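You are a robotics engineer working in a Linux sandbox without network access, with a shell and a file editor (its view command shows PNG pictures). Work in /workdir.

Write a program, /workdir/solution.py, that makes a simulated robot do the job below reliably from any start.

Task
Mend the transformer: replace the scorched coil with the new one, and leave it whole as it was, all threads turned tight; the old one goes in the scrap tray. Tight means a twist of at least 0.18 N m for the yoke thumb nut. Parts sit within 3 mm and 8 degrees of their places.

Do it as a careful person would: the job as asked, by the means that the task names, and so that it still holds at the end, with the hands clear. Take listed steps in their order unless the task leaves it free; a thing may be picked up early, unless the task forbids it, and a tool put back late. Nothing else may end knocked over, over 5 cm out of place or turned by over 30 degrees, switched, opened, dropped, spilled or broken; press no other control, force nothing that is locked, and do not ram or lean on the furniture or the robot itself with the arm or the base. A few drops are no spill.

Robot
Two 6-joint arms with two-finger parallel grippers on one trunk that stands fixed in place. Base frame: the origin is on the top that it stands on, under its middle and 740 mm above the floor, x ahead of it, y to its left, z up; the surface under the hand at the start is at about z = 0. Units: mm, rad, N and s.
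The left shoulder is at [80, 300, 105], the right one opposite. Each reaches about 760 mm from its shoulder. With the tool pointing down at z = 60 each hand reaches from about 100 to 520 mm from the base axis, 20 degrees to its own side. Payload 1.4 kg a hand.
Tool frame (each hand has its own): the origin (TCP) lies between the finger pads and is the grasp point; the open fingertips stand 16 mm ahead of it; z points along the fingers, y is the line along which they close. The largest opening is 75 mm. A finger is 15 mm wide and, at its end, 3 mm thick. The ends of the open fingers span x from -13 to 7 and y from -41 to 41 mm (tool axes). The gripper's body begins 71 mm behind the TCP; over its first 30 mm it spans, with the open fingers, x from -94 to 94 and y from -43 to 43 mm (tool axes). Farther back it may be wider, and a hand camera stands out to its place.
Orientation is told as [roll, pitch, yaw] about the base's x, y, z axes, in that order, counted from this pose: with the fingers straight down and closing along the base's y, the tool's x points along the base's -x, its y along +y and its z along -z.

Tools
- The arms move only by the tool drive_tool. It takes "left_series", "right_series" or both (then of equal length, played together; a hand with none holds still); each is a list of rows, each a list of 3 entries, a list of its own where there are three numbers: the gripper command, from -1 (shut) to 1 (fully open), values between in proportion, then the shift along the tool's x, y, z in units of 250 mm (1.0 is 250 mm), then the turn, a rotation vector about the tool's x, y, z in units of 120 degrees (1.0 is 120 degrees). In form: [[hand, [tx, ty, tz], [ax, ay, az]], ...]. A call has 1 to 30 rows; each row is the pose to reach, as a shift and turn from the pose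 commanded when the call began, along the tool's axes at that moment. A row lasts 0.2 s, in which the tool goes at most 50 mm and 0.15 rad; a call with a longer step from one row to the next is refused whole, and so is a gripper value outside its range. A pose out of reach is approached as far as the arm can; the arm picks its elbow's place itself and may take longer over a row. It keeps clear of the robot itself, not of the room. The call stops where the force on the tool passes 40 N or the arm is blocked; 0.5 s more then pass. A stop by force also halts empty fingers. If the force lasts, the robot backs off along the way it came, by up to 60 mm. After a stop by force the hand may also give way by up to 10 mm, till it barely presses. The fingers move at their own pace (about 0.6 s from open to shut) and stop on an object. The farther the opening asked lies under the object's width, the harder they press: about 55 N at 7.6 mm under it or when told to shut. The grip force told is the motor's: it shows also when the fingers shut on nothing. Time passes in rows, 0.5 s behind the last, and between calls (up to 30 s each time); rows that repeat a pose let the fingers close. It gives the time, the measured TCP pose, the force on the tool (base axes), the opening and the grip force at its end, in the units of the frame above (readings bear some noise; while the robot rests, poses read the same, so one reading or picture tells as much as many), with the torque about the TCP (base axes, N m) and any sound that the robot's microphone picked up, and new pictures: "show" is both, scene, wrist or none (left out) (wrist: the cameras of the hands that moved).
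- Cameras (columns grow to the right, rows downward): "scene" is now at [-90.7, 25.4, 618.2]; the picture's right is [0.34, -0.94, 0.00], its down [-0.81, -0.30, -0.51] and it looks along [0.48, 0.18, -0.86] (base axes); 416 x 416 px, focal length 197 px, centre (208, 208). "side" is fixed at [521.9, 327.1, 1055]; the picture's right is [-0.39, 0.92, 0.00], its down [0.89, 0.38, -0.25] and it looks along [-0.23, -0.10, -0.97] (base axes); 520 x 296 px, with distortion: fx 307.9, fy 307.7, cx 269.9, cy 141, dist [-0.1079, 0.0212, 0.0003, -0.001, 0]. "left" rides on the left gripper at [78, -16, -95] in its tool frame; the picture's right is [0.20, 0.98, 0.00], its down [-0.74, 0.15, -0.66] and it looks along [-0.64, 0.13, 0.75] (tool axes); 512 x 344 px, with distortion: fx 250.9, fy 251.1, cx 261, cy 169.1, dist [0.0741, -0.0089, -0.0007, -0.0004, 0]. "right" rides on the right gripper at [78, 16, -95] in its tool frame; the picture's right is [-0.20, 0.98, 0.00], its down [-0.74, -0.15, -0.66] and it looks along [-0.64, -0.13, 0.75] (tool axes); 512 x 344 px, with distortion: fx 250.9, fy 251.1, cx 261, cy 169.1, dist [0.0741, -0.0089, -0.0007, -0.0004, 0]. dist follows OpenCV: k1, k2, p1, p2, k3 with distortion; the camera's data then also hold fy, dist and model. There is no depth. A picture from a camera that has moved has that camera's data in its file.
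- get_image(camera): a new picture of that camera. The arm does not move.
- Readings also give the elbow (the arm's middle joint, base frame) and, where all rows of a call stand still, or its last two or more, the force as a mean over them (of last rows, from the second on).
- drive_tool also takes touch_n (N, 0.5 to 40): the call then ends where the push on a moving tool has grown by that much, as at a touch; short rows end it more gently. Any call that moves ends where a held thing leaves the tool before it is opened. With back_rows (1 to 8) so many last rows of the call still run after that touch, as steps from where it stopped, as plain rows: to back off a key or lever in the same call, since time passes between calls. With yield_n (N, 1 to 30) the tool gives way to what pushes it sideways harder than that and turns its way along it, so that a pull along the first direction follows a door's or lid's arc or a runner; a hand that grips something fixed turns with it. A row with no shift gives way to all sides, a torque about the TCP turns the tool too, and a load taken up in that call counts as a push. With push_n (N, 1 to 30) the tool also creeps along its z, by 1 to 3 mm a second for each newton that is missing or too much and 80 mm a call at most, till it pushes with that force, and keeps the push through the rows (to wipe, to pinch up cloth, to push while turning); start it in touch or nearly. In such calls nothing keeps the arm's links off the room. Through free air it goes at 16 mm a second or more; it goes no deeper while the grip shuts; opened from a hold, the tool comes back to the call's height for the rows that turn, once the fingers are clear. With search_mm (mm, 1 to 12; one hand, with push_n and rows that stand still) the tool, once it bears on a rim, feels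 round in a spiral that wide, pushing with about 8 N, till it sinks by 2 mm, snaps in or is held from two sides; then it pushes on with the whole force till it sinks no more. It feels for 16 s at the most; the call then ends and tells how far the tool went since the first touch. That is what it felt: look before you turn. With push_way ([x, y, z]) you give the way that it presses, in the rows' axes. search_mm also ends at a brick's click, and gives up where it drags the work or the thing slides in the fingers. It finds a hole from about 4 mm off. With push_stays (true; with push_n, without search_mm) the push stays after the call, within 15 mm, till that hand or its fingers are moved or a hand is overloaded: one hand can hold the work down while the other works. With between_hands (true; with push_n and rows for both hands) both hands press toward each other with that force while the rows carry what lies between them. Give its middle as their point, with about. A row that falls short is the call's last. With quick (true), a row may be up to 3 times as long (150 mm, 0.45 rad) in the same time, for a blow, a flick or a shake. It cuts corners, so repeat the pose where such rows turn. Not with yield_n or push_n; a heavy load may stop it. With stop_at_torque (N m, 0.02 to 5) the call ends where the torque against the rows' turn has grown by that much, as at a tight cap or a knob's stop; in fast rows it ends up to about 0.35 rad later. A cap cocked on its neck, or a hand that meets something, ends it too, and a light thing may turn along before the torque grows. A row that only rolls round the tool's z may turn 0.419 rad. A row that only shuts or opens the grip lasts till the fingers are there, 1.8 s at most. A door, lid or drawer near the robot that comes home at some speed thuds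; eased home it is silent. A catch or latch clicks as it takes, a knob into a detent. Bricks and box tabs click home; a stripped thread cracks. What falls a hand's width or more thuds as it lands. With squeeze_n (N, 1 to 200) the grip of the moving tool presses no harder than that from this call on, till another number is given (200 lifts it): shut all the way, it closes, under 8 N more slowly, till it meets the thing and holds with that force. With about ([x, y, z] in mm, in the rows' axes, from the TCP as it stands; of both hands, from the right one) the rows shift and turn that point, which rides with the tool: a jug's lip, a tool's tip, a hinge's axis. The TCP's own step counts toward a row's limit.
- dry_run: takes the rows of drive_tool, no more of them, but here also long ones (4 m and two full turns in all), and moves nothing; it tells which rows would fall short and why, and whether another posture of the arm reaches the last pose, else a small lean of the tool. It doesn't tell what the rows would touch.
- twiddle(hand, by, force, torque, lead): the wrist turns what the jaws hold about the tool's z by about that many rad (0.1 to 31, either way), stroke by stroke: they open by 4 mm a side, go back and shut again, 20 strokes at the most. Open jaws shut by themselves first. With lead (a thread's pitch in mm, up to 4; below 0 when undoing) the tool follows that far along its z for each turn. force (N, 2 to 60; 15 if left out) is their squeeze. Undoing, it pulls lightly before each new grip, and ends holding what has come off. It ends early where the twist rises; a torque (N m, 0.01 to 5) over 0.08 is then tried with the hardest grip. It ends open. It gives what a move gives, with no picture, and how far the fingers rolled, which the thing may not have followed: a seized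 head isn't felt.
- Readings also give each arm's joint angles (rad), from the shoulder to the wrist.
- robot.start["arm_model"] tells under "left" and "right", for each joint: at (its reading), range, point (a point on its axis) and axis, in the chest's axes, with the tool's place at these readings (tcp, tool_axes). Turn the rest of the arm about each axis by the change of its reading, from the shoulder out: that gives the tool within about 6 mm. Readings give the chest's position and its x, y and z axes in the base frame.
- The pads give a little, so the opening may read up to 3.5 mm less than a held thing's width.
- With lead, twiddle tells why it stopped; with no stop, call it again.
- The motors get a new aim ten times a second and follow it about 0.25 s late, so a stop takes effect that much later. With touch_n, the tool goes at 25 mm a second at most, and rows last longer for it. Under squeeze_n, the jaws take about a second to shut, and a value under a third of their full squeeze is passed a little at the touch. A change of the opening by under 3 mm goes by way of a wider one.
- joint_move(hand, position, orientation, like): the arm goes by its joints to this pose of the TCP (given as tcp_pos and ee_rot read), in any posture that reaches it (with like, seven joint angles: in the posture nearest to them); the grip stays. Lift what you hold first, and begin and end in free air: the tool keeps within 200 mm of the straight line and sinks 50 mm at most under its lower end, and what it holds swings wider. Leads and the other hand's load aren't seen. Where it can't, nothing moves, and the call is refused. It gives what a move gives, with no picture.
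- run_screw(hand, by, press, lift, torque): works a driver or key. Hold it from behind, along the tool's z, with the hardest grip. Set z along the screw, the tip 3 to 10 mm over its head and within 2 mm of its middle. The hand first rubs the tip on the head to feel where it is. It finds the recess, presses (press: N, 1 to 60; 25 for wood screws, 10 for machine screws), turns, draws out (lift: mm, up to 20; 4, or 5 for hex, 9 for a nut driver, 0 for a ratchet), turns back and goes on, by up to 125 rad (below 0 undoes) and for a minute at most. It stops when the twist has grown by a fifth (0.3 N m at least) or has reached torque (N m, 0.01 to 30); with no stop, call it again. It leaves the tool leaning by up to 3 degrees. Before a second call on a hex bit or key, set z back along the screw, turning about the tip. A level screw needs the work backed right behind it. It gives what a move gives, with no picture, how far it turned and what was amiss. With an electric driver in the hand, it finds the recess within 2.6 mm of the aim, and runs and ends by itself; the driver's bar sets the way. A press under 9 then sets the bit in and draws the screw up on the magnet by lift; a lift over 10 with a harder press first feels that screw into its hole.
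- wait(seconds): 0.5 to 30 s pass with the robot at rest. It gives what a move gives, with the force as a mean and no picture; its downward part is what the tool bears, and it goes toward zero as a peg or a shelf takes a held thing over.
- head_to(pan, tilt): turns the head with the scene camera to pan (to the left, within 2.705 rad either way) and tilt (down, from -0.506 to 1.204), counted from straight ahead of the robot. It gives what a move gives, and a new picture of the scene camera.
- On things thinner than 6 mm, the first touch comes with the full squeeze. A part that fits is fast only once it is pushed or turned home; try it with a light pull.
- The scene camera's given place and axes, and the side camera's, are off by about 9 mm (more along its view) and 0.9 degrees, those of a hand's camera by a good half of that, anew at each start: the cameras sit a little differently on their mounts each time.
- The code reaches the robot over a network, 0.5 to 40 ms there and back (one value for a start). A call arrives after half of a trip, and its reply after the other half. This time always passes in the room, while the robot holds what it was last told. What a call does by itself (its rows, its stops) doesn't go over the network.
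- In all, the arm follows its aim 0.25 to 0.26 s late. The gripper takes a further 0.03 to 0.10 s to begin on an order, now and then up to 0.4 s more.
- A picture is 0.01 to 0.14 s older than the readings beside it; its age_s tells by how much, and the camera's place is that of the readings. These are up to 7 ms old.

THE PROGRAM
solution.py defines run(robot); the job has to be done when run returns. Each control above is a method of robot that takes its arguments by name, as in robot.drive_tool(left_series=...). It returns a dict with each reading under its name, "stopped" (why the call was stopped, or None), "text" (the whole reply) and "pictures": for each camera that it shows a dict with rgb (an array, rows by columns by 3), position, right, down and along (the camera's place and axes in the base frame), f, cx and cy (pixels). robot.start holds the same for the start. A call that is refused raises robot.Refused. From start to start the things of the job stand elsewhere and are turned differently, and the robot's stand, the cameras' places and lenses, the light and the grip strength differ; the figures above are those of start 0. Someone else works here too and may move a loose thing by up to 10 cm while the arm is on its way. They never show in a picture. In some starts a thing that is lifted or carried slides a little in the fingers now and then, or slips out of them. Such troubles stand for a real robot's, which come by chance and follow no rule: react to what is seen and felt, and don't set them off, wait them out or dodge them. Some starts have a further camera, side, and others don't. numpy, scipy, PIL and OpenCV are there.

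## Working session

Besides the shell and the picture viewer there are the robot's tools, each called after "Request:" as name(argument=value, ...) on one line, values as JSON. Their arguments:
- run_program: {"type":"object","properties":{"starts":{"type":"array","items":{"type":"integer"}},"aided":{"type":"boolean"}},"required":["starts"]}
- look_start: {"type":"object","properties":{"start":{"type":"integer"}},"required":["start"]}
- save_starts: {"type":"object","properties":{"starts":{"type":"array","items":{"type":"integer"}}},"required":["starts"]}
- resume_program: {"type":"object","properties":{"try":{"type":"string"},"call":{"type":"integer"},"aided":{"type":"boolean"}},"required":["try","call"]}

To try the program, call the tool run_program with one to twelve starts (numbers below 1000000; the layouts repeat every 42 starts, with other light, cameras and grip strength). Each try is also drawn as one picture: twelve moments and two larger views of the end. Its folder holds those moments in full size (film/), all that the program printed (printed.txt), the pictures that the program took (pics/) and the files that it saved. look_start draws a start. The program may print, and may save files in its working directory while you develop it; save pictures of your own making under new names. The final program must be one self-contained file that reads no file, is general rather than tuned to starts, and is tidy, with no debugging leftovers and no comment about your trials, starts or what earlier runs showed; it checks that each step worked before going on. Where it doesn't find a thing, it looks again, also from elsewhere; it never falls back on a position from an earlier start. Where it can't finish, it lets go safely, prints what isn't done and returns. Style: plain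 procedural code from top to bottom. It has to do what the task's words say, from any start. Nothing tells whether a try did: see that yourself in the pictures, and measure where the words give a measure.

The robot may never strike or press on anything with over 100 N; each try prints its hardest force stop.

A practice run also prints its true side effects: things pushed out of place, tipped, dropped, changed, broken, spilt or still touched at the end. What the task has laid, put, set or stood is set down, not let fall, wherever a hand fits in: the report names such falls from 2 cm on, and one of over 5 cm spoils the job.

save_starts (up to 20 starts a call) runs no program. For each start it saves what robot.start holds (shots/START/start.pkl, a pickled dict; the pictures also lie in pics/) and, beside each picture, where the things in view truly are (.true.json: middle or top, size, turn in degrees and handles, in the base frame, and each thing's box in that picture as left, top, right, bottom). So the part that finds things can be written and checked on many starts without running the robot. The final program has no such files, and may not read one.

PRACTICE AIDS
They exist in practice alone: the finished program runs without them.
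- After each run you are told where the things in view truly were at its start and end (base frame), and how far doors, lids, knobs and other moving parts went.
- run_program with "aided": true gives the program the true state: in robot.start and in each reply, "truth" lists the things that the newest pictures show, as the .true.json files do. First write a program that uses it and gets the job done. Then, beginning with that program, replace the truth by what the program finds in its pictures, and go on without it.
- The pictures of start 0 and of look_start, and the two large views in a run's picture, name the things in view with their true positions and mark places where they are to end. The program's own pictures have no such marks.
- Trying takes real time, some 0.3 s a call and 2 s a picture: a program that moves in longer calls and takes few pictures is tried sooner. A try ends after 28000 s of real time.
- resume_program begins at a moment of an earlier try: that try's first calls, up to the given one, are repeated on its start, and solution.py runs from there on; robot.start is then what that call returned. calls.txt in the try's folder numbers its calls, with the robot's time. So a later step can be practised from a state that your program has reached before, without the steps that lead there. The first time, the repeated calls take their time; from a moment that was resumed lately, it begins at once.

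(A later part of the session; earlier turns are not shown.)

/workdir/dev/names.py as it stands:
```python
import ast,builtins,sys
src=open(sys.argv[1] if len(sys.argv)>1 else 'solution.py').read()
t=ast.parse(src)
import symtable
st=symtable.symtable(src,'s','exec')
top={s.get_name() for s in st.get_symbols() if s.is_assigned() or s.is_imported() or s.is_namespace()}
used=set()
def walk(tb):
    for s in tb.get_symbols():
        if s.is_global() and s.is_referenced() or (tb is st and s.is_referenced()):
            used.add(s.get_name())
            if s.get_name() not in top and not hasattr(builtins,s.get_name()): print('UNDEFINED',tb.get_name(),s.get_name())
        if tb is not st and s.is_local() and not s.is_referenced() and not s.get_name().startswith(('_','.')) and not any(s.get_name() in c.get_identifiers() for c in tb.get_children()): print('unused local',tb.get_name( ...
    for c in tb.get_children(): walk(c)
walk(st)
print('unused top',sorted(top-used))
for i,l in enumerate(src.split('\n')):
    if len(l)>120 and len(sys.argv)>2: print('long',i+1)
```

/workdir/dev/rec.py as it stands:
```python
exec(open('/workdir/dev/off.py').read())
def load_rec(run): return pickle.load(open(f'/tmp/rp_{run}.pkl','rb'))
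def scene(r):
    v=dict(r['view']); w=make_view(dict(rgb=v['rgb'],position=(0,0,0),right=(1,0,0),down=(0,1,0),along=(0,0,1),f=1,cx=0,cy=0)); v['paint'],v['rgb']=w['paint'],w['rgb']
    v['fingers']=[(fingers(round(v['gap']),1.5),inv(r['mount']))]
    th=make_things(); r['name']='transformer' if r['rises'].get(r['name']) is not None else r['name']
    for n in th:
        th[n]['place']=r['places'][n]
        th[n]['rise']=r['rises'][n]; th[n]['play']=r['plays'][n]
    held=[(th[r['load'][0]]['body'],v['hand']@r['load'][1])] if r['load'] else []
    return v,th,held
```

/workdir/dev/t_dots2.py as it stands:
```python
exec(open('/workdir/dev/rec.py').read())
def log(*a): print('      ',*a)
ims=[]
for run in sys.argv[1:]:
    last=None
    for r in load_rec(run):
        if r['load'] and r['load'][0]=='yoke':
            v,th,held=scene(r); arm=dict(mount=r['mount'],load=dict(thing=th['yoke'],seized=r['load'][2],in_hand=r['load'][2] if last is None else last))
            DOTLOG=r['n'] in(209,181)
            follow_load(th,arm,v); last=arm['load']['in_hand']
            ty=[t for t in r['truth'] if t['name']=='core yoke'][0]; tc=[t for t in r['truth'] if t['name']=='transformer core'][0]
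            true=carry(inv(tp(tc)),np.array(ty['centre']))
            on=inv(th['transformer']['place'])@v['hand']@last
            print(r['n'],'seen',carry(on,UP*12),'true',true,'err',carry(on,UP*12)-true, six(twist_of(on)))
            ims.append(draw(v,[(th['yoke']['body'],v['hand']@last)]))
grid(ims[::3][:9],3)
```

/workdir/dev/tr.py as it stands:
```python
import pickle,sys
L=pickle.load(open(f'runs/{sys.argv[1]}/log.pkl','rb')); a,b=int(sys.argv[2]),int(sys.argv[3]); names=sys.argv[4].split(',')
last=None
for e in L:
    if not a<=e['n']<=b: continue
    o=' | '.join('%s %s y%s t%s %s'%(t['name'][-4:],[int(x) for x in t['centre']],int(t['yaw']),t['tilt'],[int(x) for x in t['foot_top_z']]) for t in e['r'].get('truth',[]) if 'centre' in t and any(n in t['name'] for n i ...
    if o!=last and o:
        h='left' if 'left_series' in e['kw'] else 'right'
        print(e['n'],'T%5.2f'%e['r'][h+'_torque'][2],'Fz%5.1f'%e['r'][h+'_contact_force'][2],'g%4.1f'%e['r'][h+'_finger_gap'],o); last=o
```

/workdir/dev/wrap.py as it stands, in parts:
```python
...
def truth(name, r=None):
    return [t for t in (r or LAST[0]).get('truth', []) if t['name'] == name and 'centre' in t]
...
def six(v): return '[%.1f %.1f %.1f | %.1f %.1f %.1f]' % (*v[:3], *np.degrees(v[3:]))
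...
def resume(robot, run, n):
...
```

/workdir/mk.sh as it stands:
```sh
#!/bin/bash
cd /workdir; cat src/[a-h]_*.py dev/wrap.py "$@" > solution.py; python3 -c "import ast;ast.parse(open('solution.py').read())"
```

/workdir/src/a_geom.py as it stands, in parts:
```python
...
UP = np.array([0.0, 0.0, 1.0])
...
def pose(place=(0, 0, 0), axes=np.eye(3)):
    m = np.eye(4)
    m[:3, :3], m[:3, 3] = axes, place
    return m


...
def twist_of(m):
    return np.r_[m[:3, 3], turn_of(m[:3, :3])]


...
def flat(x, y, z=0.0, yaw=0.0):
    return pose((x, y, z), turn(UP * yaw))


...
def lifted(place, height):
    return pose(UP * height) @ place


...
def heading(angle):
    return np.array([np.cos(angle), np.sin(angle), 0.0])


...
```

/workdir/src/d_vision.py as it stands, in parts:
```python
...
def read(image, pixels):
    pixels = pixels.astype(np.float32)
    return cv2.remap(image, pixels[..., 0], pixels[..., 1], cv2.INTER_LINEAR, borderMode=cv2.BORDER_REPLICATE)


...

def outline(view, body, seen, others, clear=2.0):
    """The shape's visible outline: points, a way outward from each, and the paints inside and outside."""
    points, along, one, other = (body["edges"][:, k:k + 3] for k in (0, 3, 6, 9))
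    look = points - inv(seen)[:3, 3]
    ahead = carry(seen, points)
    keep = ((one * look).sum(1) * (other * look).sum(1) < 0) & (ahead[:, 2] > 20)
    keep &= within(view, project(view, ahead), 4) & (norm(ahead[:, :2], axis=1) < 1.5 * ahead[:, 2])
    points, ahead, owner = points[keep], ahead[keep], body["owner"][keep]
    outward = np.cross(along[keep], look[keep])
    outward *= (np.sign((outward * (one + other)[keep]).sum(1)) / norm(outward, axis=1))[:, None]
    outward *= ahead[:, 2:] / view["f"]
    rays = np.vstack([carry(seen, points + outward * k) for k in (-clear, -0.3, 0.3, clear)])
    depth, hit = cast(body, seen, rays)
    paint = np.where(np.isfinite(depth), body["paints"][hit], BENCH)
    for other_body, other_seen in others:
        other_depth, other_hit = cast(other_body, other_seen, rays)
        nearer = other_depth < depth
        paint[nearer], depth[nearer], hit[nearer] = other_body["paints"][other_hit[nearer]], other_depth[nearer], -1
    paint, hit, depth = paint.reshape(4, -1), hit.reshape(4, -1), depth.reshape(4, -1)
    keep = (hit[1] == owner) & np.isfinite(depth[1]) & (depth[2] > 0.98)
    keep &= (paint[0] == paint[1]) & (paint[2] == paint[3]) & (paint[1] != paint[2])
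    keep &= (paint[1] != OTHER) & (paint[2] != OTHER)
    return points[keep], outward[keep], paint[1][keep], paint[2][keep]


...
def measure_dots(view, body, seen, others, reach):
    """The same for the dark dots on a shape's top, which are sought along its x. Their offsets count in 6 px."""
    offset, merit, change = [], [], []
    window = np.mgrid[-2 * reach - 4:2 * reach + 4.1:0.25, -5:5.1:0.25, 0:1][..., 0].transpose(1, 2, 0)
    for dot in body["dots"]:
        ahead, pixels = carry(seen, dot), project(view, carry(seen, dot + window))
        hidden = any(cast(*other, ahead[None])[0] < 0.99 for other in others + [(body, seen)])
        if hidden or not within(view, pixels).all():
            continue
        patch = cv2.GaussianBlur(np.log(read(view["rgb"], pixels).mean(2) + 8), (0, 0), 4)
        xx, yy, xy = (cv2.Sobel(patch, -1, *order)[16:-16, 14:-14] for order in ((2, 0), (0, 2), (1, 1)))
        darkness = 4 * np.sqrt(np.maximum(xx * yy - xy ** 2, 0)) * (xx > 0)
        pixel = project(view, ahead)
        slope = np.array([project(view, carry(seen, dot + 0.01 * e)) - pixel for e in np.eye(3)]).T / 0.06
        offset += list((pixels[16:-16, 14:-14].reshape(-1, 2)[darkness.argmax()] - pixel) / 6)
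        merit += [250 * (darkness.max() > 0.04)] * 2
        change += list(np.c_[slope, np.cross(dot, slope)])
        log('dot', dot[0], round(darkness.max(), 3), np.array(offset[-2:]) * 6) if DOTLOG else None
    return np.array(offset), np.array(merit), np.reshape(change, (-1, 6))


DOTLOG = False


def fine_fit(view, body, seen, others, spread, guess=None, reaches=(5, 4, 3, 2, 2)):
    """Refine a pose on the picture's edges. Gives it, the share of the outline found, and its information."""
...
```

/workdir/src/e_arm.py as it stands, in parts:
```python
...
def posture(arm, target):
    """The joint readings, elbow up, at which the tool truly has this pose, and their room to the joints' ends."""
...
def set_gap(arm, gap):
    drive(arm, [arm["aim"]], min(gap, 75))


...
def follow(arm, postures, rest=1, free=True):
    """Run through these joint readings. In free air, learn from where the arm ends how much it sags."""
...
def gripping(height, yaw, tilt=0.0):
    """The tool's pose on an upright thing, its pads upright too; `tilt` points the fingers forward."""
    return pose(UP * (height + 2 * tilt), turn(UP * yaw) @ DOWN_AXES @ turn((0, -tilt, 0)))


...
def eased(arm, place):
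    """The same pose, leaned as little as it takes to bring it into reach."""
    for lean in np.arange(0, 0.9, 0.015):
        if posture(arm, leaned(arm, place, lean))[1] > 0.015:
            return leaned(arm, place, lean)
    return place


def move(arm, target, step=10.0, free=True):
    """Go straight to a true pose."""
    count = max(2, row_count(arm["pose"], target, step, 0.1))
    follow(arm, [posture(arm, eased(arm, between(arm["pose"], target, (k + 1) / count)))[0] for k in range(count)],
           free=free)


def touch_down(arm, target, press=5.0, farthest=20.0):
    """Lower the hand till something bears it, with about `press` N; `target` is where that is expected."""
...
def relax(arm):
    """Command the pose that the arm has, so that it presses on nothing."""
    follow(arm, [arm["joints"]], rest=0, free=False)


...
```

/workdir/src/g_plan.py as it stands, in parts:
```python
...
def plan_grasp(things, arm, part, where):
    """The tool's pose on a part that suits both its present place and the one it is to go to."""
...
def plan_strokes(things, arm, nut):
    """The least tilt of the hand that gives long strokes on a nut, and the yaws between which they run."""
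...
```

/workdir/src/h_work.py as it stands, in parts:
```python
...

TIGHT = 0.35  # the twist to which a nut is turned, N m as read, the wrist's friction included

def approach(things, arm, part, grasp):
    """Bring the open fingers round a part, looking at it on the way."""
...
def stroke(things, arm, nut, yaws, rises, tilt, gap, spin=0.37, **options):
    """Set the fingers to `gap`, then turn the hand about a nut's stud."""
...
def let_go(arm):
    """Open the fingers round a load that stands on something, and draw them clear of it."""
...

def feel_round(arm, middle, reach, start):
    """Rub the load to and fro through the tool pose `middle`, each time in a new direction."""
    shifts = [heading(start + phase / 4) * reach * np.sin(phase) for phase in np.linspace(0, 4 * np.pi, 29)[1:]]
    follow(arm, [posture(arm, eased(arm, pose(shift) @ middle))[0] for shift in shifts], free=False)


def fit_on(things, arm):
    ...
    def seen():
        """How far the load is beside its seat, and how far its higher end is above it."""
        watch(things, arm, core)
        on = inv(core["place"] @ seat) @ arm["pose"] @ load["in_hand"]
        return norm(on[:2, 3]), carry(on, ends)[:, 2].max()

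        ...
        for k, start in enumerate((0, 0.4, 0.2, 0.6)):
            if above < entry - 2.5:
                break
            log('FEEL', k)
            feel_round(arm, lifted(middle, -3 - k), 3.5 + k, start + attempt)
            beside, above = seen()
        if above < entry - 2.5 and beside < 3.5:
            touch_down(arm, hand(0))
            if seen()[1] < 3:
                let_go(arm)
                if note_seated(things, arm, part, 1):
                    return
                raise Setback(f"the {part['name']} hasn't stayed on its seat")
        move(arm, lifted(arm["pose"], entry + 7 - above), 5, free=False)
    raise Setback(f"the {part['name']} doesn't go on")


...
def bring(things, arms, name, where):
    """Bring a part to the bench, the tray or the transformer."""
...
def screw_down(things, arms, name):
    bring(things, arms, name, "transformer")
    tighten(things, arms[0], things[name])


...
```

View /workdir/dev/m.png

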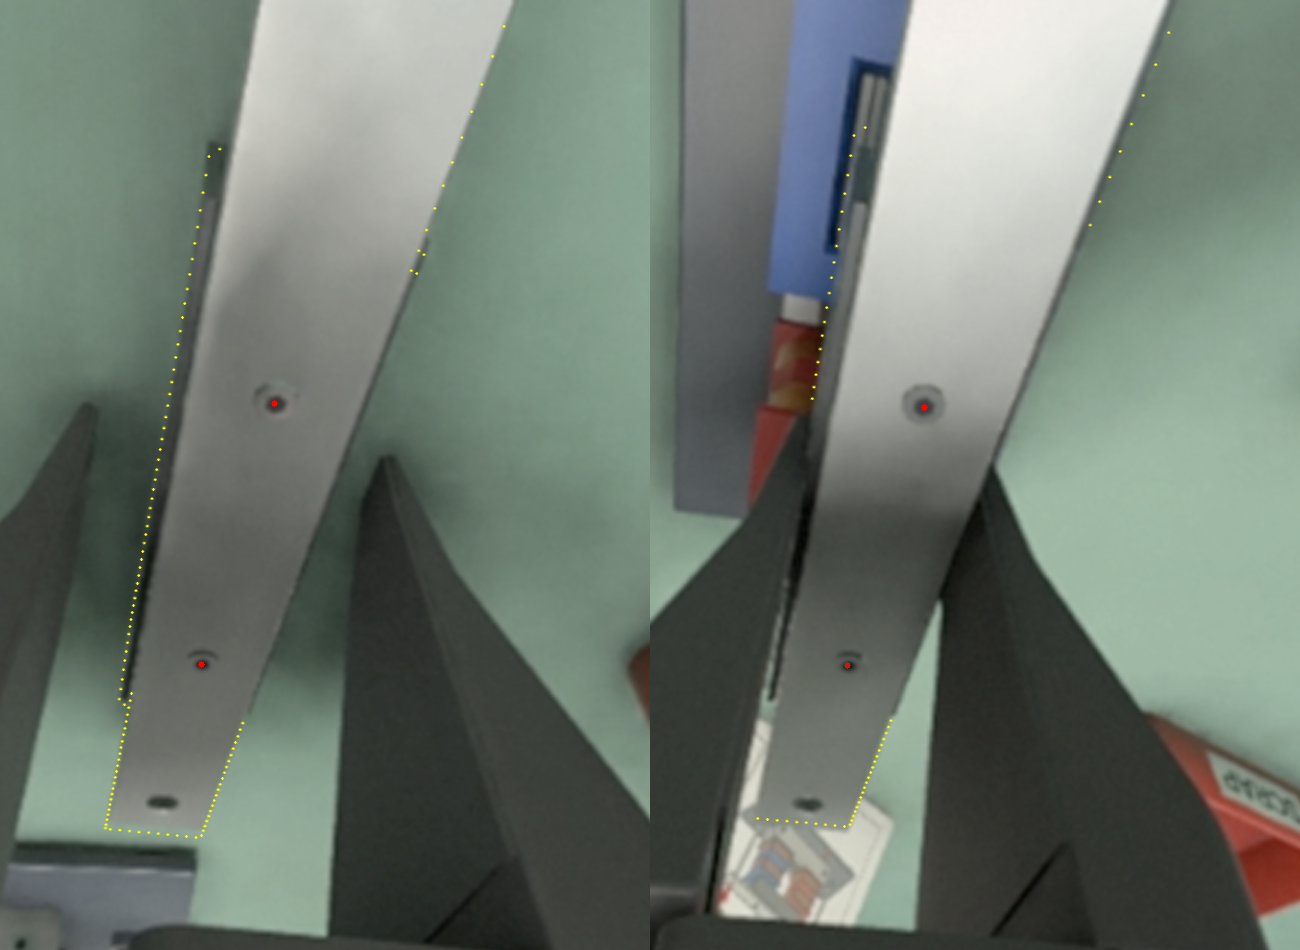

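```bash
cd /workdir && python3 - <<'E'
s=open('src/d_vision.py').read()
s=s.replace("def outline(view, body, seen, others, clear=2.0):","def outline(view, body, seen, others):").replace("for k in (-clear, -0.3, 0.3, clear)","for k in (-2.0, -0.3, 0.8, 2.0)")
open('src/d_vision.py','w').write(s)
s=open('dev/t_dots2.py').read()
s=s.replace("DOTLOG=r['n'] in(209,181)","if run=='020_start7' and FIX: arm['load']['seized']=pose((-4.9,0,0))@arm['load']['seized']")
s=s.replace("ims=[]","ims=[];FIX=int(sys.argv.pop(1))").replace("def log(*a): print('      ',*a)","def log(*a): print(*a,end='  ')")
open('dev/t_dots2.py','w').write(s)
E
python3 dev/t_dots2.py 0 020_start3 020_start7 | cut -c1-175;echo;  python3 dev/t_dots2.py 1 020_start7 | cut -c1-175
```

```text
  load 0.95 slid [-0.6 0.0 1.1 | 0.1 -1.2 0.1]  181 seen [  4.9   -0.47 138.72] true [  4.16  -0.81 140.  ] err [ 0.73  0.34 -1.28] [5.1 -0.8 126.7 | -1.7 -1.2 0.0]
  load 0.98 slid [-0.6 -0.0 1.1 | -0.0 -1.3 0.1]  183 seen [  3.3   -1.02 113.58] true [  3.34  -1.37 114.  ] err [-0.03  0.35 -0.42] [3.6 -1.3 101.6 | -1.2 -1.4 -0.1]
  load 0.89 slid [-0.1 -0.1 0.3 | -0.1 -0.5 0.0]  185 seen [  1.15  -1.28 110.54] true [  1.12  -1.66 110.  ] err [0.03 0.37 0.54] [1.2 -1.4 98.5 | -0.7 -0.1 -0.0]
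  load 0.93 slid [-0.3 -0.0 0.7 | 0.0 -0.7 -0.0]  187 seen [ 0.58 -0.96 97.77] true [ 0.56 -0.83 98.  ] err [ 0.02 -0.13 -0.23] [0.6 -1.1 85.8 | -0.5 -0.1 -0.1]
  load 0.92 slid [-0.7 -0.0 1.2 | -0.1 -1.9 0.1]  189 seen [ 1.2  -0.92 90.76] true [ 0.56 -0.83 91.  ] err [ 0.64 -0.09 -0.24] [1.5 -0.9 78.8 | -0.1 -1.5 -0.4]
  load 0.6 slid [-2.1 -0.1 -3.8 | -0.0 2.9 -0.2]  209 seen [ -6.14   0.12 144.14] true [ -8.21  -0.72 142.  ] err [2.08 0.85 2.14] [-5.7 -0.1 132.1 | -1.0 -1.9 0.2]
  load 0.8 slid [-2.6 -0.0 -3.1 | 0.0 2.4 -0.0]  211 seen [ -2.86   0.25 115.78] true [ -4.11  -0.36 114.  ] err [1.25 0.61 1.78] [-2.2 0.1 103.8 | -0.5 -3.1 -0.4]
  load 0.83 slid [-2.5 -0.1 -3.3 | 0.0 2.3 0.1]  213 seen [ -2.5    0.05 112.35] true [ -4.11  -0.36 109.  ] err [1.61 0.41 3.35] [-1.8 -0.0 100.4 | -0.4 -3.4 -0.3]
  load 0.66 slid [-2.4 -0.2 -3.5 | -0.1 2.1 0.1]  215 seen [ -2.83   0.86 109.93] true [ -4.94   0.78 106.  ] err [2.11 0.08 3.93] [-2.5 0.9 97.9 | 0.1 -1.4 0.2]
  load 0.72 slid [-2.5 -0.1 -3.2 | -0.1 1.9 0.2]  217 seen [ -2.38   1.44 110.  ] true [ -4.78   1.77 106.  ] err [ 2.41 -0.33  4.  ] [-2.1 1.5 98.0 | 0.1 -1.5 0.1]
  load 0.59 slid [-2.2 -0.2 -3.5 | -0.2 1.9 0.1]  219 seen [ -3.73   0.62 110.25] true [ -6.08  -0.05 106.  ] err [2.36 0.66 4.25] [-3.4 0.6 98.3 | 0.2 -1.6 0.2]
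  load 0.5 slid [-1.7 -0.2 -4.1 | -0.0 2.4 0.0]  221 seen [ -2.74   0.25 110.73] true [ -6.08  -0.05 106.  ] err [3.34 0.3  4.73] [-2.3 0.3 98.7 | 0.2 -2.1 0.2]
  load 0.44 slid [-1.8 -0.4 -4.0 | -0.1 2.1 -0.0]  223 seen [ -3.07  -0.22 110.69] true [ -6.24  -1.04 106.  ] err [3.17 0.81 4.69] [-2.6 -0.2 98.7 | 0.3 -2.2 0.1]
  load 0.78 slid [-2.5 -0.1 -3.2 | -0.1 1.5 0.3]  226 seen [ -2.38   0.3  116.13] true [ -4.11  -0.36 114.  ] err [1.72 0.66 2.13] [-2.1 0.2 104.1 | -0.5 -1.3 -0.2]
  load 0.41 slid [-1.8 -0.3 -3.8 | -0.1 2.1 -0.1]  228 seen [ -2.04   0.44 112.22] true [ -4.11  -0.36 109.  ] err [2.06 0.8  3.22] [-1.8 0.3 100.2 | -0.5 -1.3 -0.2]
  load 0.66 slid [-2.2 -0.2 -3.6 | -0.2 1.9 0.1]  230 seen [ -0.3    0.45 109.84] true [ -2.96   0.47 106.  ] err [ 2.67 -0.02  3.84] [-0.0 0.4 97.8 | -0.0 -1.4 0.0]
  load 0.63 slid [-2.2 -0.2 -3.5 | -0.0 1.9 0.0]  232 seen [  1.61  -0.77 104.07] true [ -1.14  -0.83 100.  ] err [2.75 0.06 4.07] [2.1 -0.9 92.1 | -0.4 -2.2 -0.2]
  load 0.42 slid [-1.9 -0.4 -3.9 | -0.2 2.1 0.0]  235 seen [ -2.15   0.82 120.94] true [ -4.94   0.78 117.  ] err [2.79 0.03 3.94] [-1.7 0.8 108.9 | 0.1 -2.0 0.1]
  load 0.42 slid [-1.6 -0.4 -4.2 | -0.1 2.4 -0.1]  237 seen [ -1.86   0.25 115.13] true [ -4.11  -0.36 111.  ] err [2.24 0.61 4.13] [-1.5 0.2 103.1 | -0.2 -1.9 0.4]
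  load 0.51 slid [-2.0 -0.3 -3.7 | -0.2 1.7 0.0]  239 seen [ -1.15  -0.13 110.3 ] true [ -4.11  -0.36 106.  ] err [2.96 0.24 4.3 ] [-0.8 -0.1 98.3 | 0.3 -1.7 0.6]
  load 0.75 slid [-2.4 -0.1 -3.3 | -0.1 1.4 0.2]  241 seen [ -1.58  -0.57 109.99] true [ -4.11  -0.36 106.  ] err [ 2.53 -0.21  3.99] [-1.3 -0.5 98.0 | 0.3 -1.4 0.0]
  load 0.68 slid [-2.2 -0.2 -3.5 | -0.1 1.7 0.1]  243 seen [  1.33  -0.32 104.98] true [ -1.14  -0.83 101.  ] err [2.47 0.51 3.98] [1.8 -0.3 93.0 | -0.1 -2.2 0.1]
  load 0.52 slid [-1.8 -0.4 -4.0 | -0.1 1.2 -0.0]  245 seen [ 1.18 -0.01 94.89] true [-1.14 -0.83 92.  ] err [2.32 0.82 2.89] [1.5 -0.1 82.9 | -0.2 -1.6 0.3]

  load 0.69 slid [-0.0 0.2 -0.6 | 0.2 0.6 0.1]  209 seen [ -9.41  -0.24 141.02] true [ -8.21  -0.72 142.  ] err [-1.2   0.48 -0.98] [-9.5 -0.4 129.0 | -0.8 0.4 -0.1]
  load 0.83 slid [-0.1 0.3 -0.6 | 0.2 0.9 -0.0]  211 seen [ -5.47  -0.05 113.13] true [ -4.11  -0.36 114.  ] err [-1.36  0.31 -0.87] [-5.1 -0.1 101.1 | -0.4 -1.6 -0.4]
  load 0.81 slid [-0.2 0.2 -0.6 | 0.1 0.7 0.1]  213 seen [ -5.33  -0.25 109.53] true [ -4.11  -0.36 109.  ] err [-1.23  0.12  0.53] [-5.0 -0.3 97.5 | -0.3 -1.7 -0.3]
  load 0.79 slid [-0.0 0.2 -0.6 | 0.3 0.4 0.2]  215 seen [ -5.7    0.53 107.06] true [ -4.94   0.78 106.  ] err [-0.76 -0.25  1.06] [-5.8 0.6 95.1 | 0.5 0.3 0.0]
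  load 0.79 slid [-0.1 0.2 -0.6 | 0.2 0.2 0.3]  217 seen [ -5.14   1.19 107.36] true [ -4.78   1.77 106.  ] err [-0.36 -0.58  1.36] [-5.2 1.3 95.4 | 0.4 0.2 0.1]
  load 0.8 slid [0.0 0.2 -0.6 | 0.3 0.0 0.3]  219 seen [ -6.68   0.28 107.32] true [ -6.08  -0.05 106.  ] err [-0.6   0.33  1.32] [-6.7 0.4 95.3 | 0.6 0.3 -0.0]
  load 0.75 slid [-0.0 0.3 -0.5 | 0.2 -0.0 0.3]  221 seen [ -6.36  -0.18 107.19] true [ -6.08  -0.05 106.  ] err [-0.27 -0.13  1.19] [-6.4 -0.1 95.2 | 0.4 0.3 -0.1]
  load 0.79 slid [-0.1 0.3 -0.5 | 0.1 -0.1 0.3]  223 seen [ -6.77  -0.66 107.06] true [ -6.24  -1.04 106.  ] err [-0.53  0.37  1.06] [-6.8 -0.6 95.1 | 0.4 0.3 -0.2]
  load 0.79 slid [0.0 0.2 -0.5 | 0.1 -0.2 0.3]  226 seen [ -5.08  -0.03 113.45] true [ -4.11  -0.36 114.  ] err [-0.97  0.33 -0.55] [-5.2 -0.1 101.4 | -0.4 0.5 -0.2]
  load 0.78 slid [-0.1 0.3 -0.5 | 0.1 -0.2 0.3]  228 seen [ -4.79   0.07 109.54] true [ -4.11  -0.36 109.  ] err [-0.68  0.43  0.54] [-4.9 -0.0 97.5 | -0.4 0.5 -0.2]
  load 0.78 slid [-0.1 0.3 -0.5 | 0.1 0.0 0.3]  230 seen [ -3.48   0.03 106.81] true [ -2.96   0.47 106.  ] err [-0.52 -0.44  0.81] [-3.6 0.1 94.8 | 0.3 0.5 -0.1]
  load 0.8 slid [-0.1 0.3 -0.5 | 0.1 0.2 0.2]  232 seen [ -1.53  -1.21 100.95] true [ -1.14  -0.83 100.  ] err [-0.39 -0.38  0.95] [-1.4 -1.3 89.0 | -0.3 -0.5 -0.4]
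  load 0.8 slid [-0.0 0.3 -0.5 | 0.2 0.1 0.2]  235 seen [ -5.21   0.38 117.92] true [ -4.94   0.78 117.  ] err [-0.27 -0.4   0.92] [-5.2 0.5 105.9 | 0.4 -0.2 -0.0]
  load 0.83 slid [0.0 0.3 -0.5 | 0.2 0.0 0.2]  237 seen [ -4.88  -0.21 112.12] true [ -4.11  -0.36 111.  ] err [-0.77  0.16  1.12] [-4.9 -0.2 100.1 | 0.0 -0.0 0.2]
  load 0.77 slid [-0.1 0.3 -0.4 | 0.1 -0.3 0.2]  239 seen [ -4.46  -0.63 107.03] true [ -4.11  -0.36 106.  ] err [-0.35 -0.26  1.03] [-4.5 -0.5 95.0 | 0.6 0.3 0.3]
  load 0.8 slid [-0.1 0.2 -0.5 | 0.1 -0.3 0.3]  241 seen [ -4.44  -0.9  107.23] true [ -4.11  -0.36 106.  ] err [-0.33 -0.54  1.23] [-4.5 -0.8 95.2 | 0.5 0.3 -0.0]
  load 0.84 slid [-0.0 0.3 -0.4 | 0.1 -0.2 0.2]  243 seen [ -1.63  -0.77 101.92] true [ -1.14  -0.83 101.  ] err [-0.49  0.06  0.92] [-1.6 -0.8 89.9 | 0.1 -0.3 -0.0]
  load 0.87 slid [-0.1 0.3 -0.4 | 0.2 -1.2 0.2]  245 seen [-2.38 -0.61 91.38] true [-1.14 -0.83 92.  ] err [-1.23  0.22 -0.62] [-2.5 -0.6 79.4 | 0.0 0.7 0.0]
```

```bash
cd /workdir && cat > dev/x11.py <<'E'
def state():
    t = truth('core yoke')[0]; c = truth('transformer core')[0]
    return '%s %s %s core %s %s' % (t['centre'], t['yaw'], t['foot_top_z'], c['centre'][:2], c['yaw'])
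def rub(arm, middle, shifts):
    follow(arm, [posture(arm, eased(arm, pose(shift) @ middle))[0] for shift in shifts], free=False, rest=0)
def main(robot):
    things, arms, k = resume(robot, '020_start7', 249)
    arm, yoke, core = arms[0], things['yoke'], things['transformer']
    grasp = plan_grasp(things, arm, yoke, 'transformer')
    approach(things, arm, yoke, grasp)
    set_gap(arm, 0)
    home = arm['pose']; ax = core['place'][:3, 0]; ay = core['place'][:3, 1]
    log('STATE gripped', state())
    for press in (5, 10):
        move(arm, lifted(home, -press), 3, free=False); log('STATE press', press, state(), arm['force'])
    rng = np.random.default_rng(1)
    for trial in range(12):
        if trial:
            move(arm, lifted(home, 14), 4, free=False)
            off = heading(rng.uniform(0, 6.3)) * 3
            move(arm, lifted(pose(off) @ home, 11), 4, free=False)
            touch_down(arm, pose(off) @ home)
        log('STATE trial', trial, state(), arm['force'])
        mid = lifted(home, -4)
        ph = np.linspace(0, 2 * np.pi, 13)[1:]
        if trial % 3 == 0:
            for way in (ay, ax, ay):
                rub(arm, mid, [way * 6 * np.sin(p) for p in ph]); log('STATE   line', state(), arm['force'])
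        elif trial % 3 == 1:
            for k, start in enumerate((0, 0.4)):
                feel_round(arm, mid, 4 + 2 * k, start); log('STATE   rose', state(), arm['force'])
        else:
            for r0, r1 in ((6, 6), (6, 3), (3, 0)):
                rub(arm, mid, [heading(p) * (r0 + (r1 - r0) * p / 6.28) for p in ph]); log('STATE   spiral', state(), arm['force'])
E
./mk.sh dev/x11.py && echo ok
```

```text
ok
```

Request:
resume_program(try="020_start7", call=249, aided=true)

```text
start 7: the program ran to its end; ended at 713 s after 76 calls; force stops 0; side effects: tu yoke is still touched; picture: runs/021_start7/film.png
truly, at the start (base frame, mm): transformer core middle [294.0, 94.0, 57.0], turned -171.0 degrees; red transformer coil middle [333.0, 100.0, 55.0], turned -171.0 degrees; new coil middle [319.0, -160.0, 22.0], turned -77.0 degrees; core yoke middle [294.0, 94.0, 91.0], turned -171.0 degrees; yoke thumb nut middle [381.0, 108.0, 111.0], turned -171.0 degrees; yoke thumb nut middle [208.0, 80.0, 111.0], turned -171.0 degrees; scorched coil middle [256.0, 88.0, 55.0], turned -171.0 degrees; scrap tray top [540.0, 347.0, 4.0], turned -106.0 degrees; scrap tray middle [540.0, 347.0, 20.0], turned -106.0 degrees; marker pen middle [191.0, -417.0, 9.0], turned -155.0 degrees; leaflet middle [554.0, -8.0, 133.0], turned -126.0 degrees
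truly, at the end (base frame, mm): transformer core middle [294.0, 94.0, 57.0], turned -171.0 degrees; red transformer coil middle [333.0, 101.0, 55.0], turned -171.0 degrees; new coil middle [256.0, 87.0, 55.0], turned -81.0 degrees; core yoke middle [295.0, 95.0, 91.0], turned -171.0 degrees; yoke thumb nut middle [276.0, 353.0, 8.0], turned -58.0 degrees; yoke thumb nut middle [280.0, 252.0, 8.0], turned -55.0 degrees; scorched coil middle [543.0, 348.0, 26.0], turned 143.0 degrees; scrap tray top [540.0, 347.0, 4.0], turned -106.0 degrees; marker pen middle [191.0, -417.0, 9.0], turned -155.0 degrees; leaflet middle [554.0, -8.0, 133.0], turned -126.0 degrees; scrap tray middle [540.0, 347.0, 20.0], turned -106.0 degrees
```

```bash
cd /workdir; grep "STATE" runs/021_start7/log.txt
```

```text
STATE gripped [295.0, 95.0, 92.0] -171.0 [80.0, 104.0] core [294.0, 94.0] -171.0
STATE press 5 [295.0, 95.0, 92.0] -171.0 [80.0, 104.0] core [294.0, 94.0] -171.0 [ 3.8 -3.1  6.6]
STATE press 10 [295.0, 95.0, 92.0] -171.0 [80.0, 104.0] core [294.0, 94.0] -171.0 [ 2.8 -2.   9.8]
STATE trial 0 [295.0, 95.0, 92.0] -171.0 [80.0, 104.0] core [294.0, 94.0] -171.0 [ 2.8 -2.   9.8]
STATE   line [295.0, 95.0, 92.0] -171.0 [80.0, 105.0] core [294.0, 94.0] -171.0 [-3.6  3.1 -0.7]
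STATE   line [295.0, 95.0, 91.0] -171.0 [79.0, 103.0] core [294.0, 94.0] -171.0 [ 3.5 -2.   3.9]
STATE   line [295.0, 95.0, 91.0] -171.0 [79.0, 104.0] core [294.0, 94.0] -171.0 [-2.7  2.8  0.4]
STATE trial 1 [295.0, 95.0, 92.0] -171.0 [78.0, 106.0] core [294.0, 94.0] -171.0 [ 4.2 -2.2  4.4]
STATE   rose [295.0, 95.0, 92.0] -171.0 [79.0, 105.0] core [294.0, 94.0] -171.0 [ 4.  -1.9  4.2]
STATE   rose [295.0, 95.0, 92.0] -171.0 [79.0, 105.0] core [294.0, 94.0] -171.0 [ 4.8 -2.   5.6]
STATE trial 2 [295.0, 95.0, 92.0] -171.0 [80.0, 104.0] core [294.0, 94.0] -171.0 [ 4.1 -2.5  3.9]
STATE   spiral [295.0, 95.0, 92.0] -171.0 [78.0, 105.0] core [294.0, 94.0] -171.0 [-1.4 -2.6  3.9]
STATE   spiral [295.0, 95.0, 92.0] -171.0 [78.0, 105.0] core [294.0, 94.0] -171.0 [-0.3 -2.2  2.8]
STATE   spiral [295.0, 95.0, 92.0] -171.0 [79.0, 104.0] core [294.0, 94.0] -171.0 [-0.6 -0.9  3.1]
STATE trial 3 [295.0, 95.0, 92.0] -171.0 [80.0, 104.0] core [294.0, 94.0] -171.0 [ 1.2 -2.4  3.2]
STATE   line [295.0, 95.0, 92.0] -171.0 [80.0, 105.0] core [294.0, 94.0] -171.0 [-2.1  2.8 -0.6]
STATE   line [295.0, 95.0, 92.0] -171.0 [79.0, 104.0] core [294.0, 94.0] -171.0 [ 4.1 -1.3  3.9]
STATE   line [295.0, 95.0, 91.0] -171.0 [79.0, 104.0] core [294.0, 94.0] -171.0 [-3.   2.3 -0.9]
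STATE trial 4 [295.0, 95.0, 92.0] -171.0 [80.0, 104.0] core [294.0, 94.0] -171.0 [ 1.  -1.7  4. ]
STATE   rose [295.0, 95.0, 92.0] -171.0 [80.0, 104.0] core [294.0, 94.0] -171.0 [ 3.2 -2.2  3.8]
STATE   rose [295.0, 95.0, 92.0] -171.0 [79.0, 105.0] core [294.0, 94.0] -171.0 [ 3.6 -1.1  4.6]
STATE trial 5 [295.0, 95.0, 92.0] -171.0 [80.0, 105.0] core [294.0, 94.0] -171.0 [ 3.2 -2.7  4.6]
STATE   spiral [295.0, 95.0, 92.0] -171.0 [78.0, 105.0] core [294.0, 94.0] -171.0 [-0.8 -3.4  3.1]
STATE   spiral [295.0, 95.0, 92.0] -171.0 [79.0, 105.0] core [294.0, 94.0] -171.0 [-4.5  0.6 -0.2]
STATE   spiral [295.0, 95.0, 92.0] -171.0 [79.0, 104.0] core [294.0, 94.0] -171.0 [-1.2  1.1  1. ]
STATE trial 6 [295.0, 95.0, 92.0] -171.0 [80.0, 105.0] core [294.0, 94.0] -171.0 [ 3.  -1.7  4.2]
STATE   line [295.0, 95.0, 92.0] -171.0 [80.0, 105.0] core [294.0, 94.0] -171.0 [-1.9  2.3 -0.2]
STATE   line [295.0, 95.0, 92.0] -171.0 [79.0, 104.0] core [294.0, 94.0] -171.0 [ 4.1 -2.2  4.6]
STATE   line [295.0, 95.0, 91.0] -171.0 [79.0, 104.0] core [294.0, 94.0] -171.0 [-4.2  4.2 -0.6]
STATE trial 7 [295.0, 94.0, 92.0] -171.0 [80.0, 104.0] core [294.0, 94.0] -171.0 [ 2.2 -1.5  4.9]
STATE   rose [295.0, 94.0, 91.0] -171.0 [79.0, 103.0] core [294.0, 94.0] -171.0 [ 4.1 -2.3  3.5]
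STATE   rose [295.0, 95.0, 92.0] -171.0 [78.0, 105.0] core [294.0, 94.0] -171.0 [ 4.8 -0.9  5.3]
STATE trial 8 [295.0, 95.0, 92.0] -171.0 [80.0, 104.0] core [294.0, 94.0] -171.0 [ 5.2 -3.   4.9]
STATE   spiral [295.0, 95.0, 91.0] -171.0 [79.0, 104.0] core [294.0, 94.0] -171.0 [-2.4 -1.6  2.1]
STATE   spiral [295.0, 95.0, 91.0] -171.0 [79.0, 104.0] core [294.0, 94.0] -171.0 [-0.9 -2.6  1.8]
STATE   spiral [295.0, 95.0, 91.0] -171.0 [79.0, 103.0] core [294.0, 94.0] -171.0 [ 0.5 -0.9  2.2]
STATE trial 9 [295.0, 95.0, 92.0] -171.0 [80.0, 104.0] core [294.0, 94.0] -171.0 [ 3.9 -2.1  6.4]
STATE   line [295.0, 95.0, 92.0] -170.0 [80.0, 105.0] core [294.0, 94.0] -171.0 [0.  2.6 0.9]
STATE   line [295.0, 95.0, 91.0] -171.0 [79.0, 104.0] core [294.0, 94.0] -171.0 [ 4.1 -2.8  3. ]
STATE   line [295.0, 95.0, 91.0] -171.0 [79.0, 103.0] core [294.0, 94.0] -171.0 [-3.4  2.3 -1.2]
STATE trial 10 [295.0, 95.0, 92.0] -171.0 [80.0, 104.0] core [294.0, 94.0] -171.0 [ 4.  -3.7  7.4]
STATE   rose [295.0, 95.0, 91.0] -171.0 [79.0, 104.0] core [294.0, 94.0] -171.0 [ 4.1 -1.9  3.5]
STATE   rose [295.0, 95.0, 92.0] -171.0 [79.0, 105.0] core [294.0, 94.0] -171.0 [ 4.4 -2.6  4.1]
STATE trial 11 [295.0, 94.0, 91.0] -170.0 [79.0, 104.0] core [294.0, 94.0] -171.0 [ 5.1 -0.2  8.1]
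STATE   spiral [295.0, 95.0, 91.0] -171.0 [79.0, 104.0] core [294.0, 94.0] -171.0 [-1.4 -1.   1.9]
STATE   spiral [295.0, 95.0, 91.0] -171.0 [79.0, 104.0] core [294.0, 94.0] -171.0 [-1.  -2.3  3. ]
STATE   spiral [295.0, 95.0, 91.0] -171.0 [79.0, 104.0] core [294.0, 94.0] -171.0 [ 1.7 -0.8  1. ]
```

```bash
cd /workdir && cat > dev/x11.py <<'E'
def state():
    t = truth('core yoke')[0]; c = truth('transformer core')[0]
    return '%s %s %s core %s %s' % (t['centre'], t['yaw'], t['foot_top_z'], c['centre'][:2], c['yaw'])
def rub(arm, middle, shifts):
    follow(arm, [posture(arm, eased(arm, pose(shift[:3]) @ middle @ flat(0, 0, 0, shift[3] if len(shift) > 3 else 0)))[0] for shift in shifts], free=False, rest=0)
def main(robot):
    things, arms, k = resume(robot, '020_start7', 249)
    arm, yoke, core = arms[0], things['yoke'], things['transformer']
    grasp = plan_grasp(things, arm, yoke, 'transformer')
    approach(things, arm, yoke, grasp)
    set_gap(arm, 0)
    home = arm['pose']; ax = core['place'][:3, 0]; ay = core['place'][:3, 1]
    rng = np.random.default_rng(1)
    def read(what):
        p = arm['pose']; relax(arm); set_gap(arm, 38); log('STATE', what, state(), six(twist_of(inv(home) @ p)))
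        move(arm, home, free=False); set_gap(arm, 0)
    for trial in range(24):
        if trial:
            move(arm, lifted(home, 14), 4, free=False)
            off = heading(rng.uniform(0, 6.3)) * 3
            move(arm, lifted(pose(off) @ home, 11), 4, free=False)
            move(arm, lifted(pose(off) @ home, -2), 4, free=False)
            log('STATE trial', trial, state(), arm['force'])
        ph = np.linspace(0, 2 * np.pi, 15)[1:]
        v = trial % 6
        if v == 0:
            rub(arm, lifted(home, 0), [way * 8 * np.sin(p) for way in (ay, ax) for p in ph])
        elif v == 1:
            rub(arm, lifted(home, 2), [way * 8 * np.sin(p) for way in (ay, ax) for p in ph])
        elif v == 2:
            rub(arm, lifted(home, 2), [heading(p) * 6 * (1 - p / 20) + UP * 6 * (-1) ** (k // 2) for k, p in enumerate(np.linspace(0, 20, 60))])
        elif v == 3:
            rub(arm, lifted(home, 0), [np.r_[ax * 7 * np.sin(p / 2), 0.05 * np.sin(p * 2)] for p in np.linspace(0, 4 * np.pi, 49)[1:]])
        elif v == 4:
            rub(arm, lifted(home, -22), [ax * 0] * 3); log('STATE   force', arm['force'])
        else:
            rub(arm, lifted(home, -1), [heading(p) * 10 * (1 - p / 20) for p in np.linspace(0, 20, 45)])
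        move(arm, lifted(home, -3), free=False)
        read('  v%d' % v)
E
./mk.sh dev/x11.py && echo ok
```

```text
ok
```

Request:
resume_program(try="020_start7", call=249, aided=true)

```text
start 7: the program ran to its end; ended at 941 s after 233 calls; force stops 0; side effects: tu yoke is still touched; picture: runs/022_start7/film.png
truly, at the start (base frame, mm): transformer core middle [294.0, 94.0, 57.0], turned -171.0 degrees; red transformer coil middle [333.0, 100.0, 55.0], turned -171.0 degrees; new coil middle [319.0, -160.0, 22.0], turned -77.0 degrees; core yoke middle [294.0, 94.0, 91.0], turned -171.0 degrees; yoke thumb nut middle [381.0, 108.0, 111.0], turned -171.0 degrees; yoke thumb nut middle [208.0, 80.0, 111.0], turned -171.0 degrees; scorched coil middle [256.0, 88.0, 55.0], turned -171.0 degrees; scrap tray top [540.0, 347.0, 4.0], turned -106.0 degrees; scrap tray middle [540.0, 347.0, 20.0], turned -106.0 degrees; marker pen middle [191.0, -417.0, 9.0], turned -155.0 degrees; leaflet middle [554.0, -8.0, 133.0], turned -126.0 degrees
truly, at the end (base frame, mm): transformer core middle [294.0, 94.0, 57.0], turned -171.0 degrees; red transformer coil middle [333.0, 101.0, 55.0], turned -171.0 degrees; new coil middle [256.0, 87.0, 55.0], turned -81.0 degrees; core yoke middle [295.0, 94.0, 91.0], turned -171.0 degrees; yoke thumb nut middle [276.0, 353.0, 8.0], turned -58.0 degrees; yoke thumb nut middle [280.0, 252.0, 8.0], turned -55.0 degrees; scorched coil middle [543.0, 348.0, 26.0], turned 143.0 degrees; scrap tray top [540.0, 347.0, 4.0], turned -106.0 degrees; marker pen middle [191.0, -417.0, 9.0], turned -155.0 degrees; leaflet middle [554.0, -8.0, 133.0], turned -126.0 degrees; scrap tray middle [540.0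, 347.0, 20.0], turned -106.0 degrees
```

```bash
cd /workdir; grep "STATE" runs/022_start7/log.txt | sed 's/core.*-171.0 \[/ [/; s/\.0//g'
```

```text
STATE   v0 [295, 95, 91] -170 [79, 103]  [0 -0.1 1.2 | 0 0.1 -0.1]
STATE trial 1 [294, 95, 92] -171 [79, 105]  [ 4.1 -2.3  2.5]
STATE   v1 [295, 95, 91] -171 [79, 104]  [0.7 -0.5 0.8 | 0.4 0 0.2]
STATE trial 2 [295, 95, 92] -171 [80, 104]  [ 2.9 -1.5  3.6]
STATE   v2 [295, 95, 91] -171 [79, 104]  [-0.2 -0.1 -0.3 | 0.2 -0.1 -0]
STATE trial 3 [295, 95, 92] -171 [80, 104]  [ 2.8 -3.8  5.1]
STATE   v3 [295, 95, 91] -171 [79, 103]  [-1 -0.1 0.6 | 0.2 -0.4 0]
STATE trial 4 [295, 95, 92] -171 [80, 104]  [ 2.5 -2.   4.5]
STATE   force [ 2.9  0.5 15.9]
STATE   v4 [295, 94, 91] -170 [79, 103]  [-0.1 -0.8 -1.3 | 0.5 -0.4 -0]
STATE trial 5 [295, 95, 92] -171 [80, 104]  [ 3.7 -2.1  5.5]
STATE   v5 [295, 94, 91] -171 [79, 103]  [-0.8 -0.6 -0.7 | -0 -0.5 0.1]
STATE trial 6 [295, 95, 92] -170 [80, 105]  [ 3.8 -1.6  4.2]
STATE   v0 [295, 95, 91] -171 [79, 103]  [-0.7 -0.1 0.6 | 0.3 -0.5 0]
STATE trial 7 [295, 94, 92] -171 [80, 104]  [ 2.1 -1.8  2.8]
STATE   v1 [295, 94, 91] -171 [79, 103]  [-1.1 -0.3 -0.6 | -0 -0.1 -0.1]
STATE trial 8 [295, 95, 92] -171 [80, 104]  [ 3.3 -2.5  2.4]
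STATE   v2 [295, 95, 92] -171 [80, 105]  [-0 -0.6 0.4 | 0.2 -0.2 0.2]
STATE trial 9 [294, 94, 91] -171 [79, 103]  [ 3.3 -1.7  3.5]
STATE   v3 [295, 95, 91] -171 [79, 103]  [-0.8 -0.2 1.1 | -0 -0.4 -0]
STATE trial 10 [295, 95, 92] -171 [80, 105]  [ 0.  -1.2  2. ]
STATE   force [ 2.4  0.2 16.1]
STATE   v4 [295, 95, 91] -171 [79, 104]  [-0.9 0.2 -1.7 | -0.1 -0.5 0.1]
STATE trial 11 [295, 94, 92] -170 [80, 104]  [ 3.3 -1.3  4.7]
STATE   v5 [295, 94, 91] -171 [79, 103]  [-1.5 -0.3 -0.5 | 0.2 -0.8 0.1]
STATE trial 12 [295, 95, 92] -171 [80, 104]  [ 3.3 -1.3  4.6]
STATE   v0 [295, 95, 91] -171 [79, 103]  [0.1 -0.2 -0.5 | -0 -0.2 0.1]
STATE trial 13 [295, 95, 92] -171 [80, 105]  [ 3.2 -1.7  4.1]
STATE   v1 [295, 95, 91] -171 [79, 103]  [-0 0.1 -0.1 | -0.1 0 0]
STATE trial 14 [295, 94, 92] -171 [80, 104]  [ 4.6 -1.7  6.1]
STATE   v2 [294, 95, 91] -171 [79, 103]  [-0.6 -0.2 0.2 | 0.2 -0.3 0.1]
STATE trial 15 [295, 95, 92] -171 [79, 104]  [ 3.4 -1.9  3.8]
STATE   v3 [295, 94, 91] -171 [79, 103]  [-1.4 -0.1 -0.9 | 0.2 -0.6 -0]
STATE trial 16 [295, 95, 92] -171 [78, 106]  [ 3.9 -1.9  2.3]
STATE   force [ 3.4 -1.3 15.9]
STATE   v4 [295, 95, 91] -170 [79, 104]  [-0.7 0.4 -0.3 | 0.5 -0.6 -0.1]
STATE trial 17 [295, 95, 92] -171 [80, 104]  [ 2.6 -2.6  4.1]
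STATE   v5 [294, 94, 91] -171 [79, 103]  [-0.7 0 0.8 | -0 -0.6 -0]
STATE trial 18 [295, 95, 92] -171 [80, 104]  [ 3.2 -1.5  4.1]
STATE   v0 [295, 95, 91] -171 [79, 103]  [-1.8 -0.2 -1.6 | 0.1 -0.3 -0.2]
STATE trial 19 [295, 95, 92] -171 [80, 104]  [ 2.7 -2.4  2.6]
STATE   v1 [295, 95, 91] -171 [79, 103]  [-0.3 -0.4 1 | -0.2 -0 -0.1]
STATE trial 20 [295, 95, 92] -171 [80, 104]  [ 1.8 -2.6  2.2]
STATE   v2 [295, 95, 92] -170 [80, 104]  [-1 -0.2 0.5 | -0.1 -0.1 -0.1]
STATE trial 21 [295, 94, 91] -170 [79, 103]  [ 5.2 -3.7  4. ]
STATE   v3 [295, 95, 91] -171 [79, 103]  [-0.7 -0.1 1.8 | 0 0.1 -0.1]
STATE trial 22 [295, 95, 92] -171 [80, 104]  [ 2.2 -2.6  3.2]
STATE   force [ 2.9 -0.5 15.1]
STATE   v4 [295, 95, 92] -171 [80, 104]  [-0.2 0.1 0.5 | 0.1 0 0.1]
STATE trial 23 [295, 95, 91] -171 [79, 103]  [ 3.  -1.3  2. ]
STATE   v5 [295, 95, 91] -171 [79, 103]  [-0.5 -0.3 1.3 | 0.1 -0.3 0.2]
```

```bash
cd /workdir
python3 - <<'E'
s=open('src/h_work.py').read()
s=s.replace('''def feel_round(arm, middle, reach, start):
    """Rub the load to and fro through the tool pose `middle`, each time in a new direction."""
    shifts = [heading(start + phase / 4) * reach * np.sin(phase) for phase in np.linspace(0, 4 * np.pi, 29)[1:]]
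    follow(arm, [posture(arm, eased(arm, pose(shift) @ middle))[0] for shift in shifts], free=False)
''','''def rub(arm, middle, shifts):
    follow(arm, [posture(arm, eased(arm, pose(shift) @ middle))[0] for shift in shifts], free=False)


def feel_round(arm, middle, reach, start):
    """Rub the load to and fro through the tool pose `middle`, each time in a new direction."""
    rub(arm, middle, [heading(start + phase / 4) * reach * np.sin(phase) for phase in np.linspace(0, 4 * np.pi, 29)[1:]])


def work_in(arm):
    """Let the yoke bear with its own weight, and rub it about, so that it doesn't hang on the studs' shoulders."""
    middle, arm["sag"] = arm["pose"], arm["load"]["sag"]
    lines = [way * 8 * np.sin(phase) for way in middle[:3, :2].T for phase in np.linspace(0, 2 * np.pi, 15)[1:]]
    rub(arm, middle, lines + [heading(phase) * (10 - phase / 2) for phase in np.linspace(0, 20, 45)])
''')
s=s.replace('''            if seen()[1] < 3:
                let_go(arm)
''','''            if seen()[1] < 3:
                if part["name"] == "yoke":
                    work_in(arm)
                let_go(arm)
''')
s=s.replace("TIGHT = 0.35","TIGHT = 0.37")
open('src/h_work.py','w').write(s)
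s=open('src/d_vision.py').read()
s=s.replace("        log('dot', dot[0], round(darkness.max(), 3), np.array(offset[-2:]) * 6) if DOTLOG else None\n","").replace("DOTLOG = False\n\n\n","")
open('src/d_vision.py','w').write(s)
E
cat > dev/x12.py <<'E'
def main(robot):
    things, arms, k = resume(robot, '020_start7', 249)
    arm, yoke = arms[0], things['yoke']
    bring(things, arms, 'yoke', 'bench')
    bring(things, arms, 'yoke', 'transformer')
    log('STATE', truth('core yoke'))
    screw_down(things, arms, 'first nut')
    log('STATE', truth('core yoke'), truth('yoke thumb nut'))
    screw_down(things, arms, 'second nut')
    log('STATE', truth('core yoke'), truth('yoke thumb nut'))
    for name in ('first nut', 'second nut'):
        nut = things[name]
        tilt, low, high = plan_strokes(things, arm, nut)
        approach(things, arm, nut, gripping(nut["grip"], high, tilt))
        set_gap(arm, 0)
        for step in range(14 if name == 'first nut' else 30):
            stroke(things, arm, nut, (high, high - (0.015 if name == 'first nut' else 0.04) * (step + 1)), (0, 0), tilt, None, 3.0)
            log('STATE', name, step, arm['torque'][2], [(t['centre'], t['yaw']) for t in truth('yoke thumb nut')], truth('transformer core')[0]['yaw'], LAST[0]['text'].count('crack'))
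            if 'crack' in LAST[0]['text'] or arm['torque'][2] > 1.1: break
        relax(arm); set_gap(arm, 45); move(arm, lifted(arm["pose"], 22), free=False)
E
./mk.sh dev/x12.py && echo ok
```

```text
ok
```

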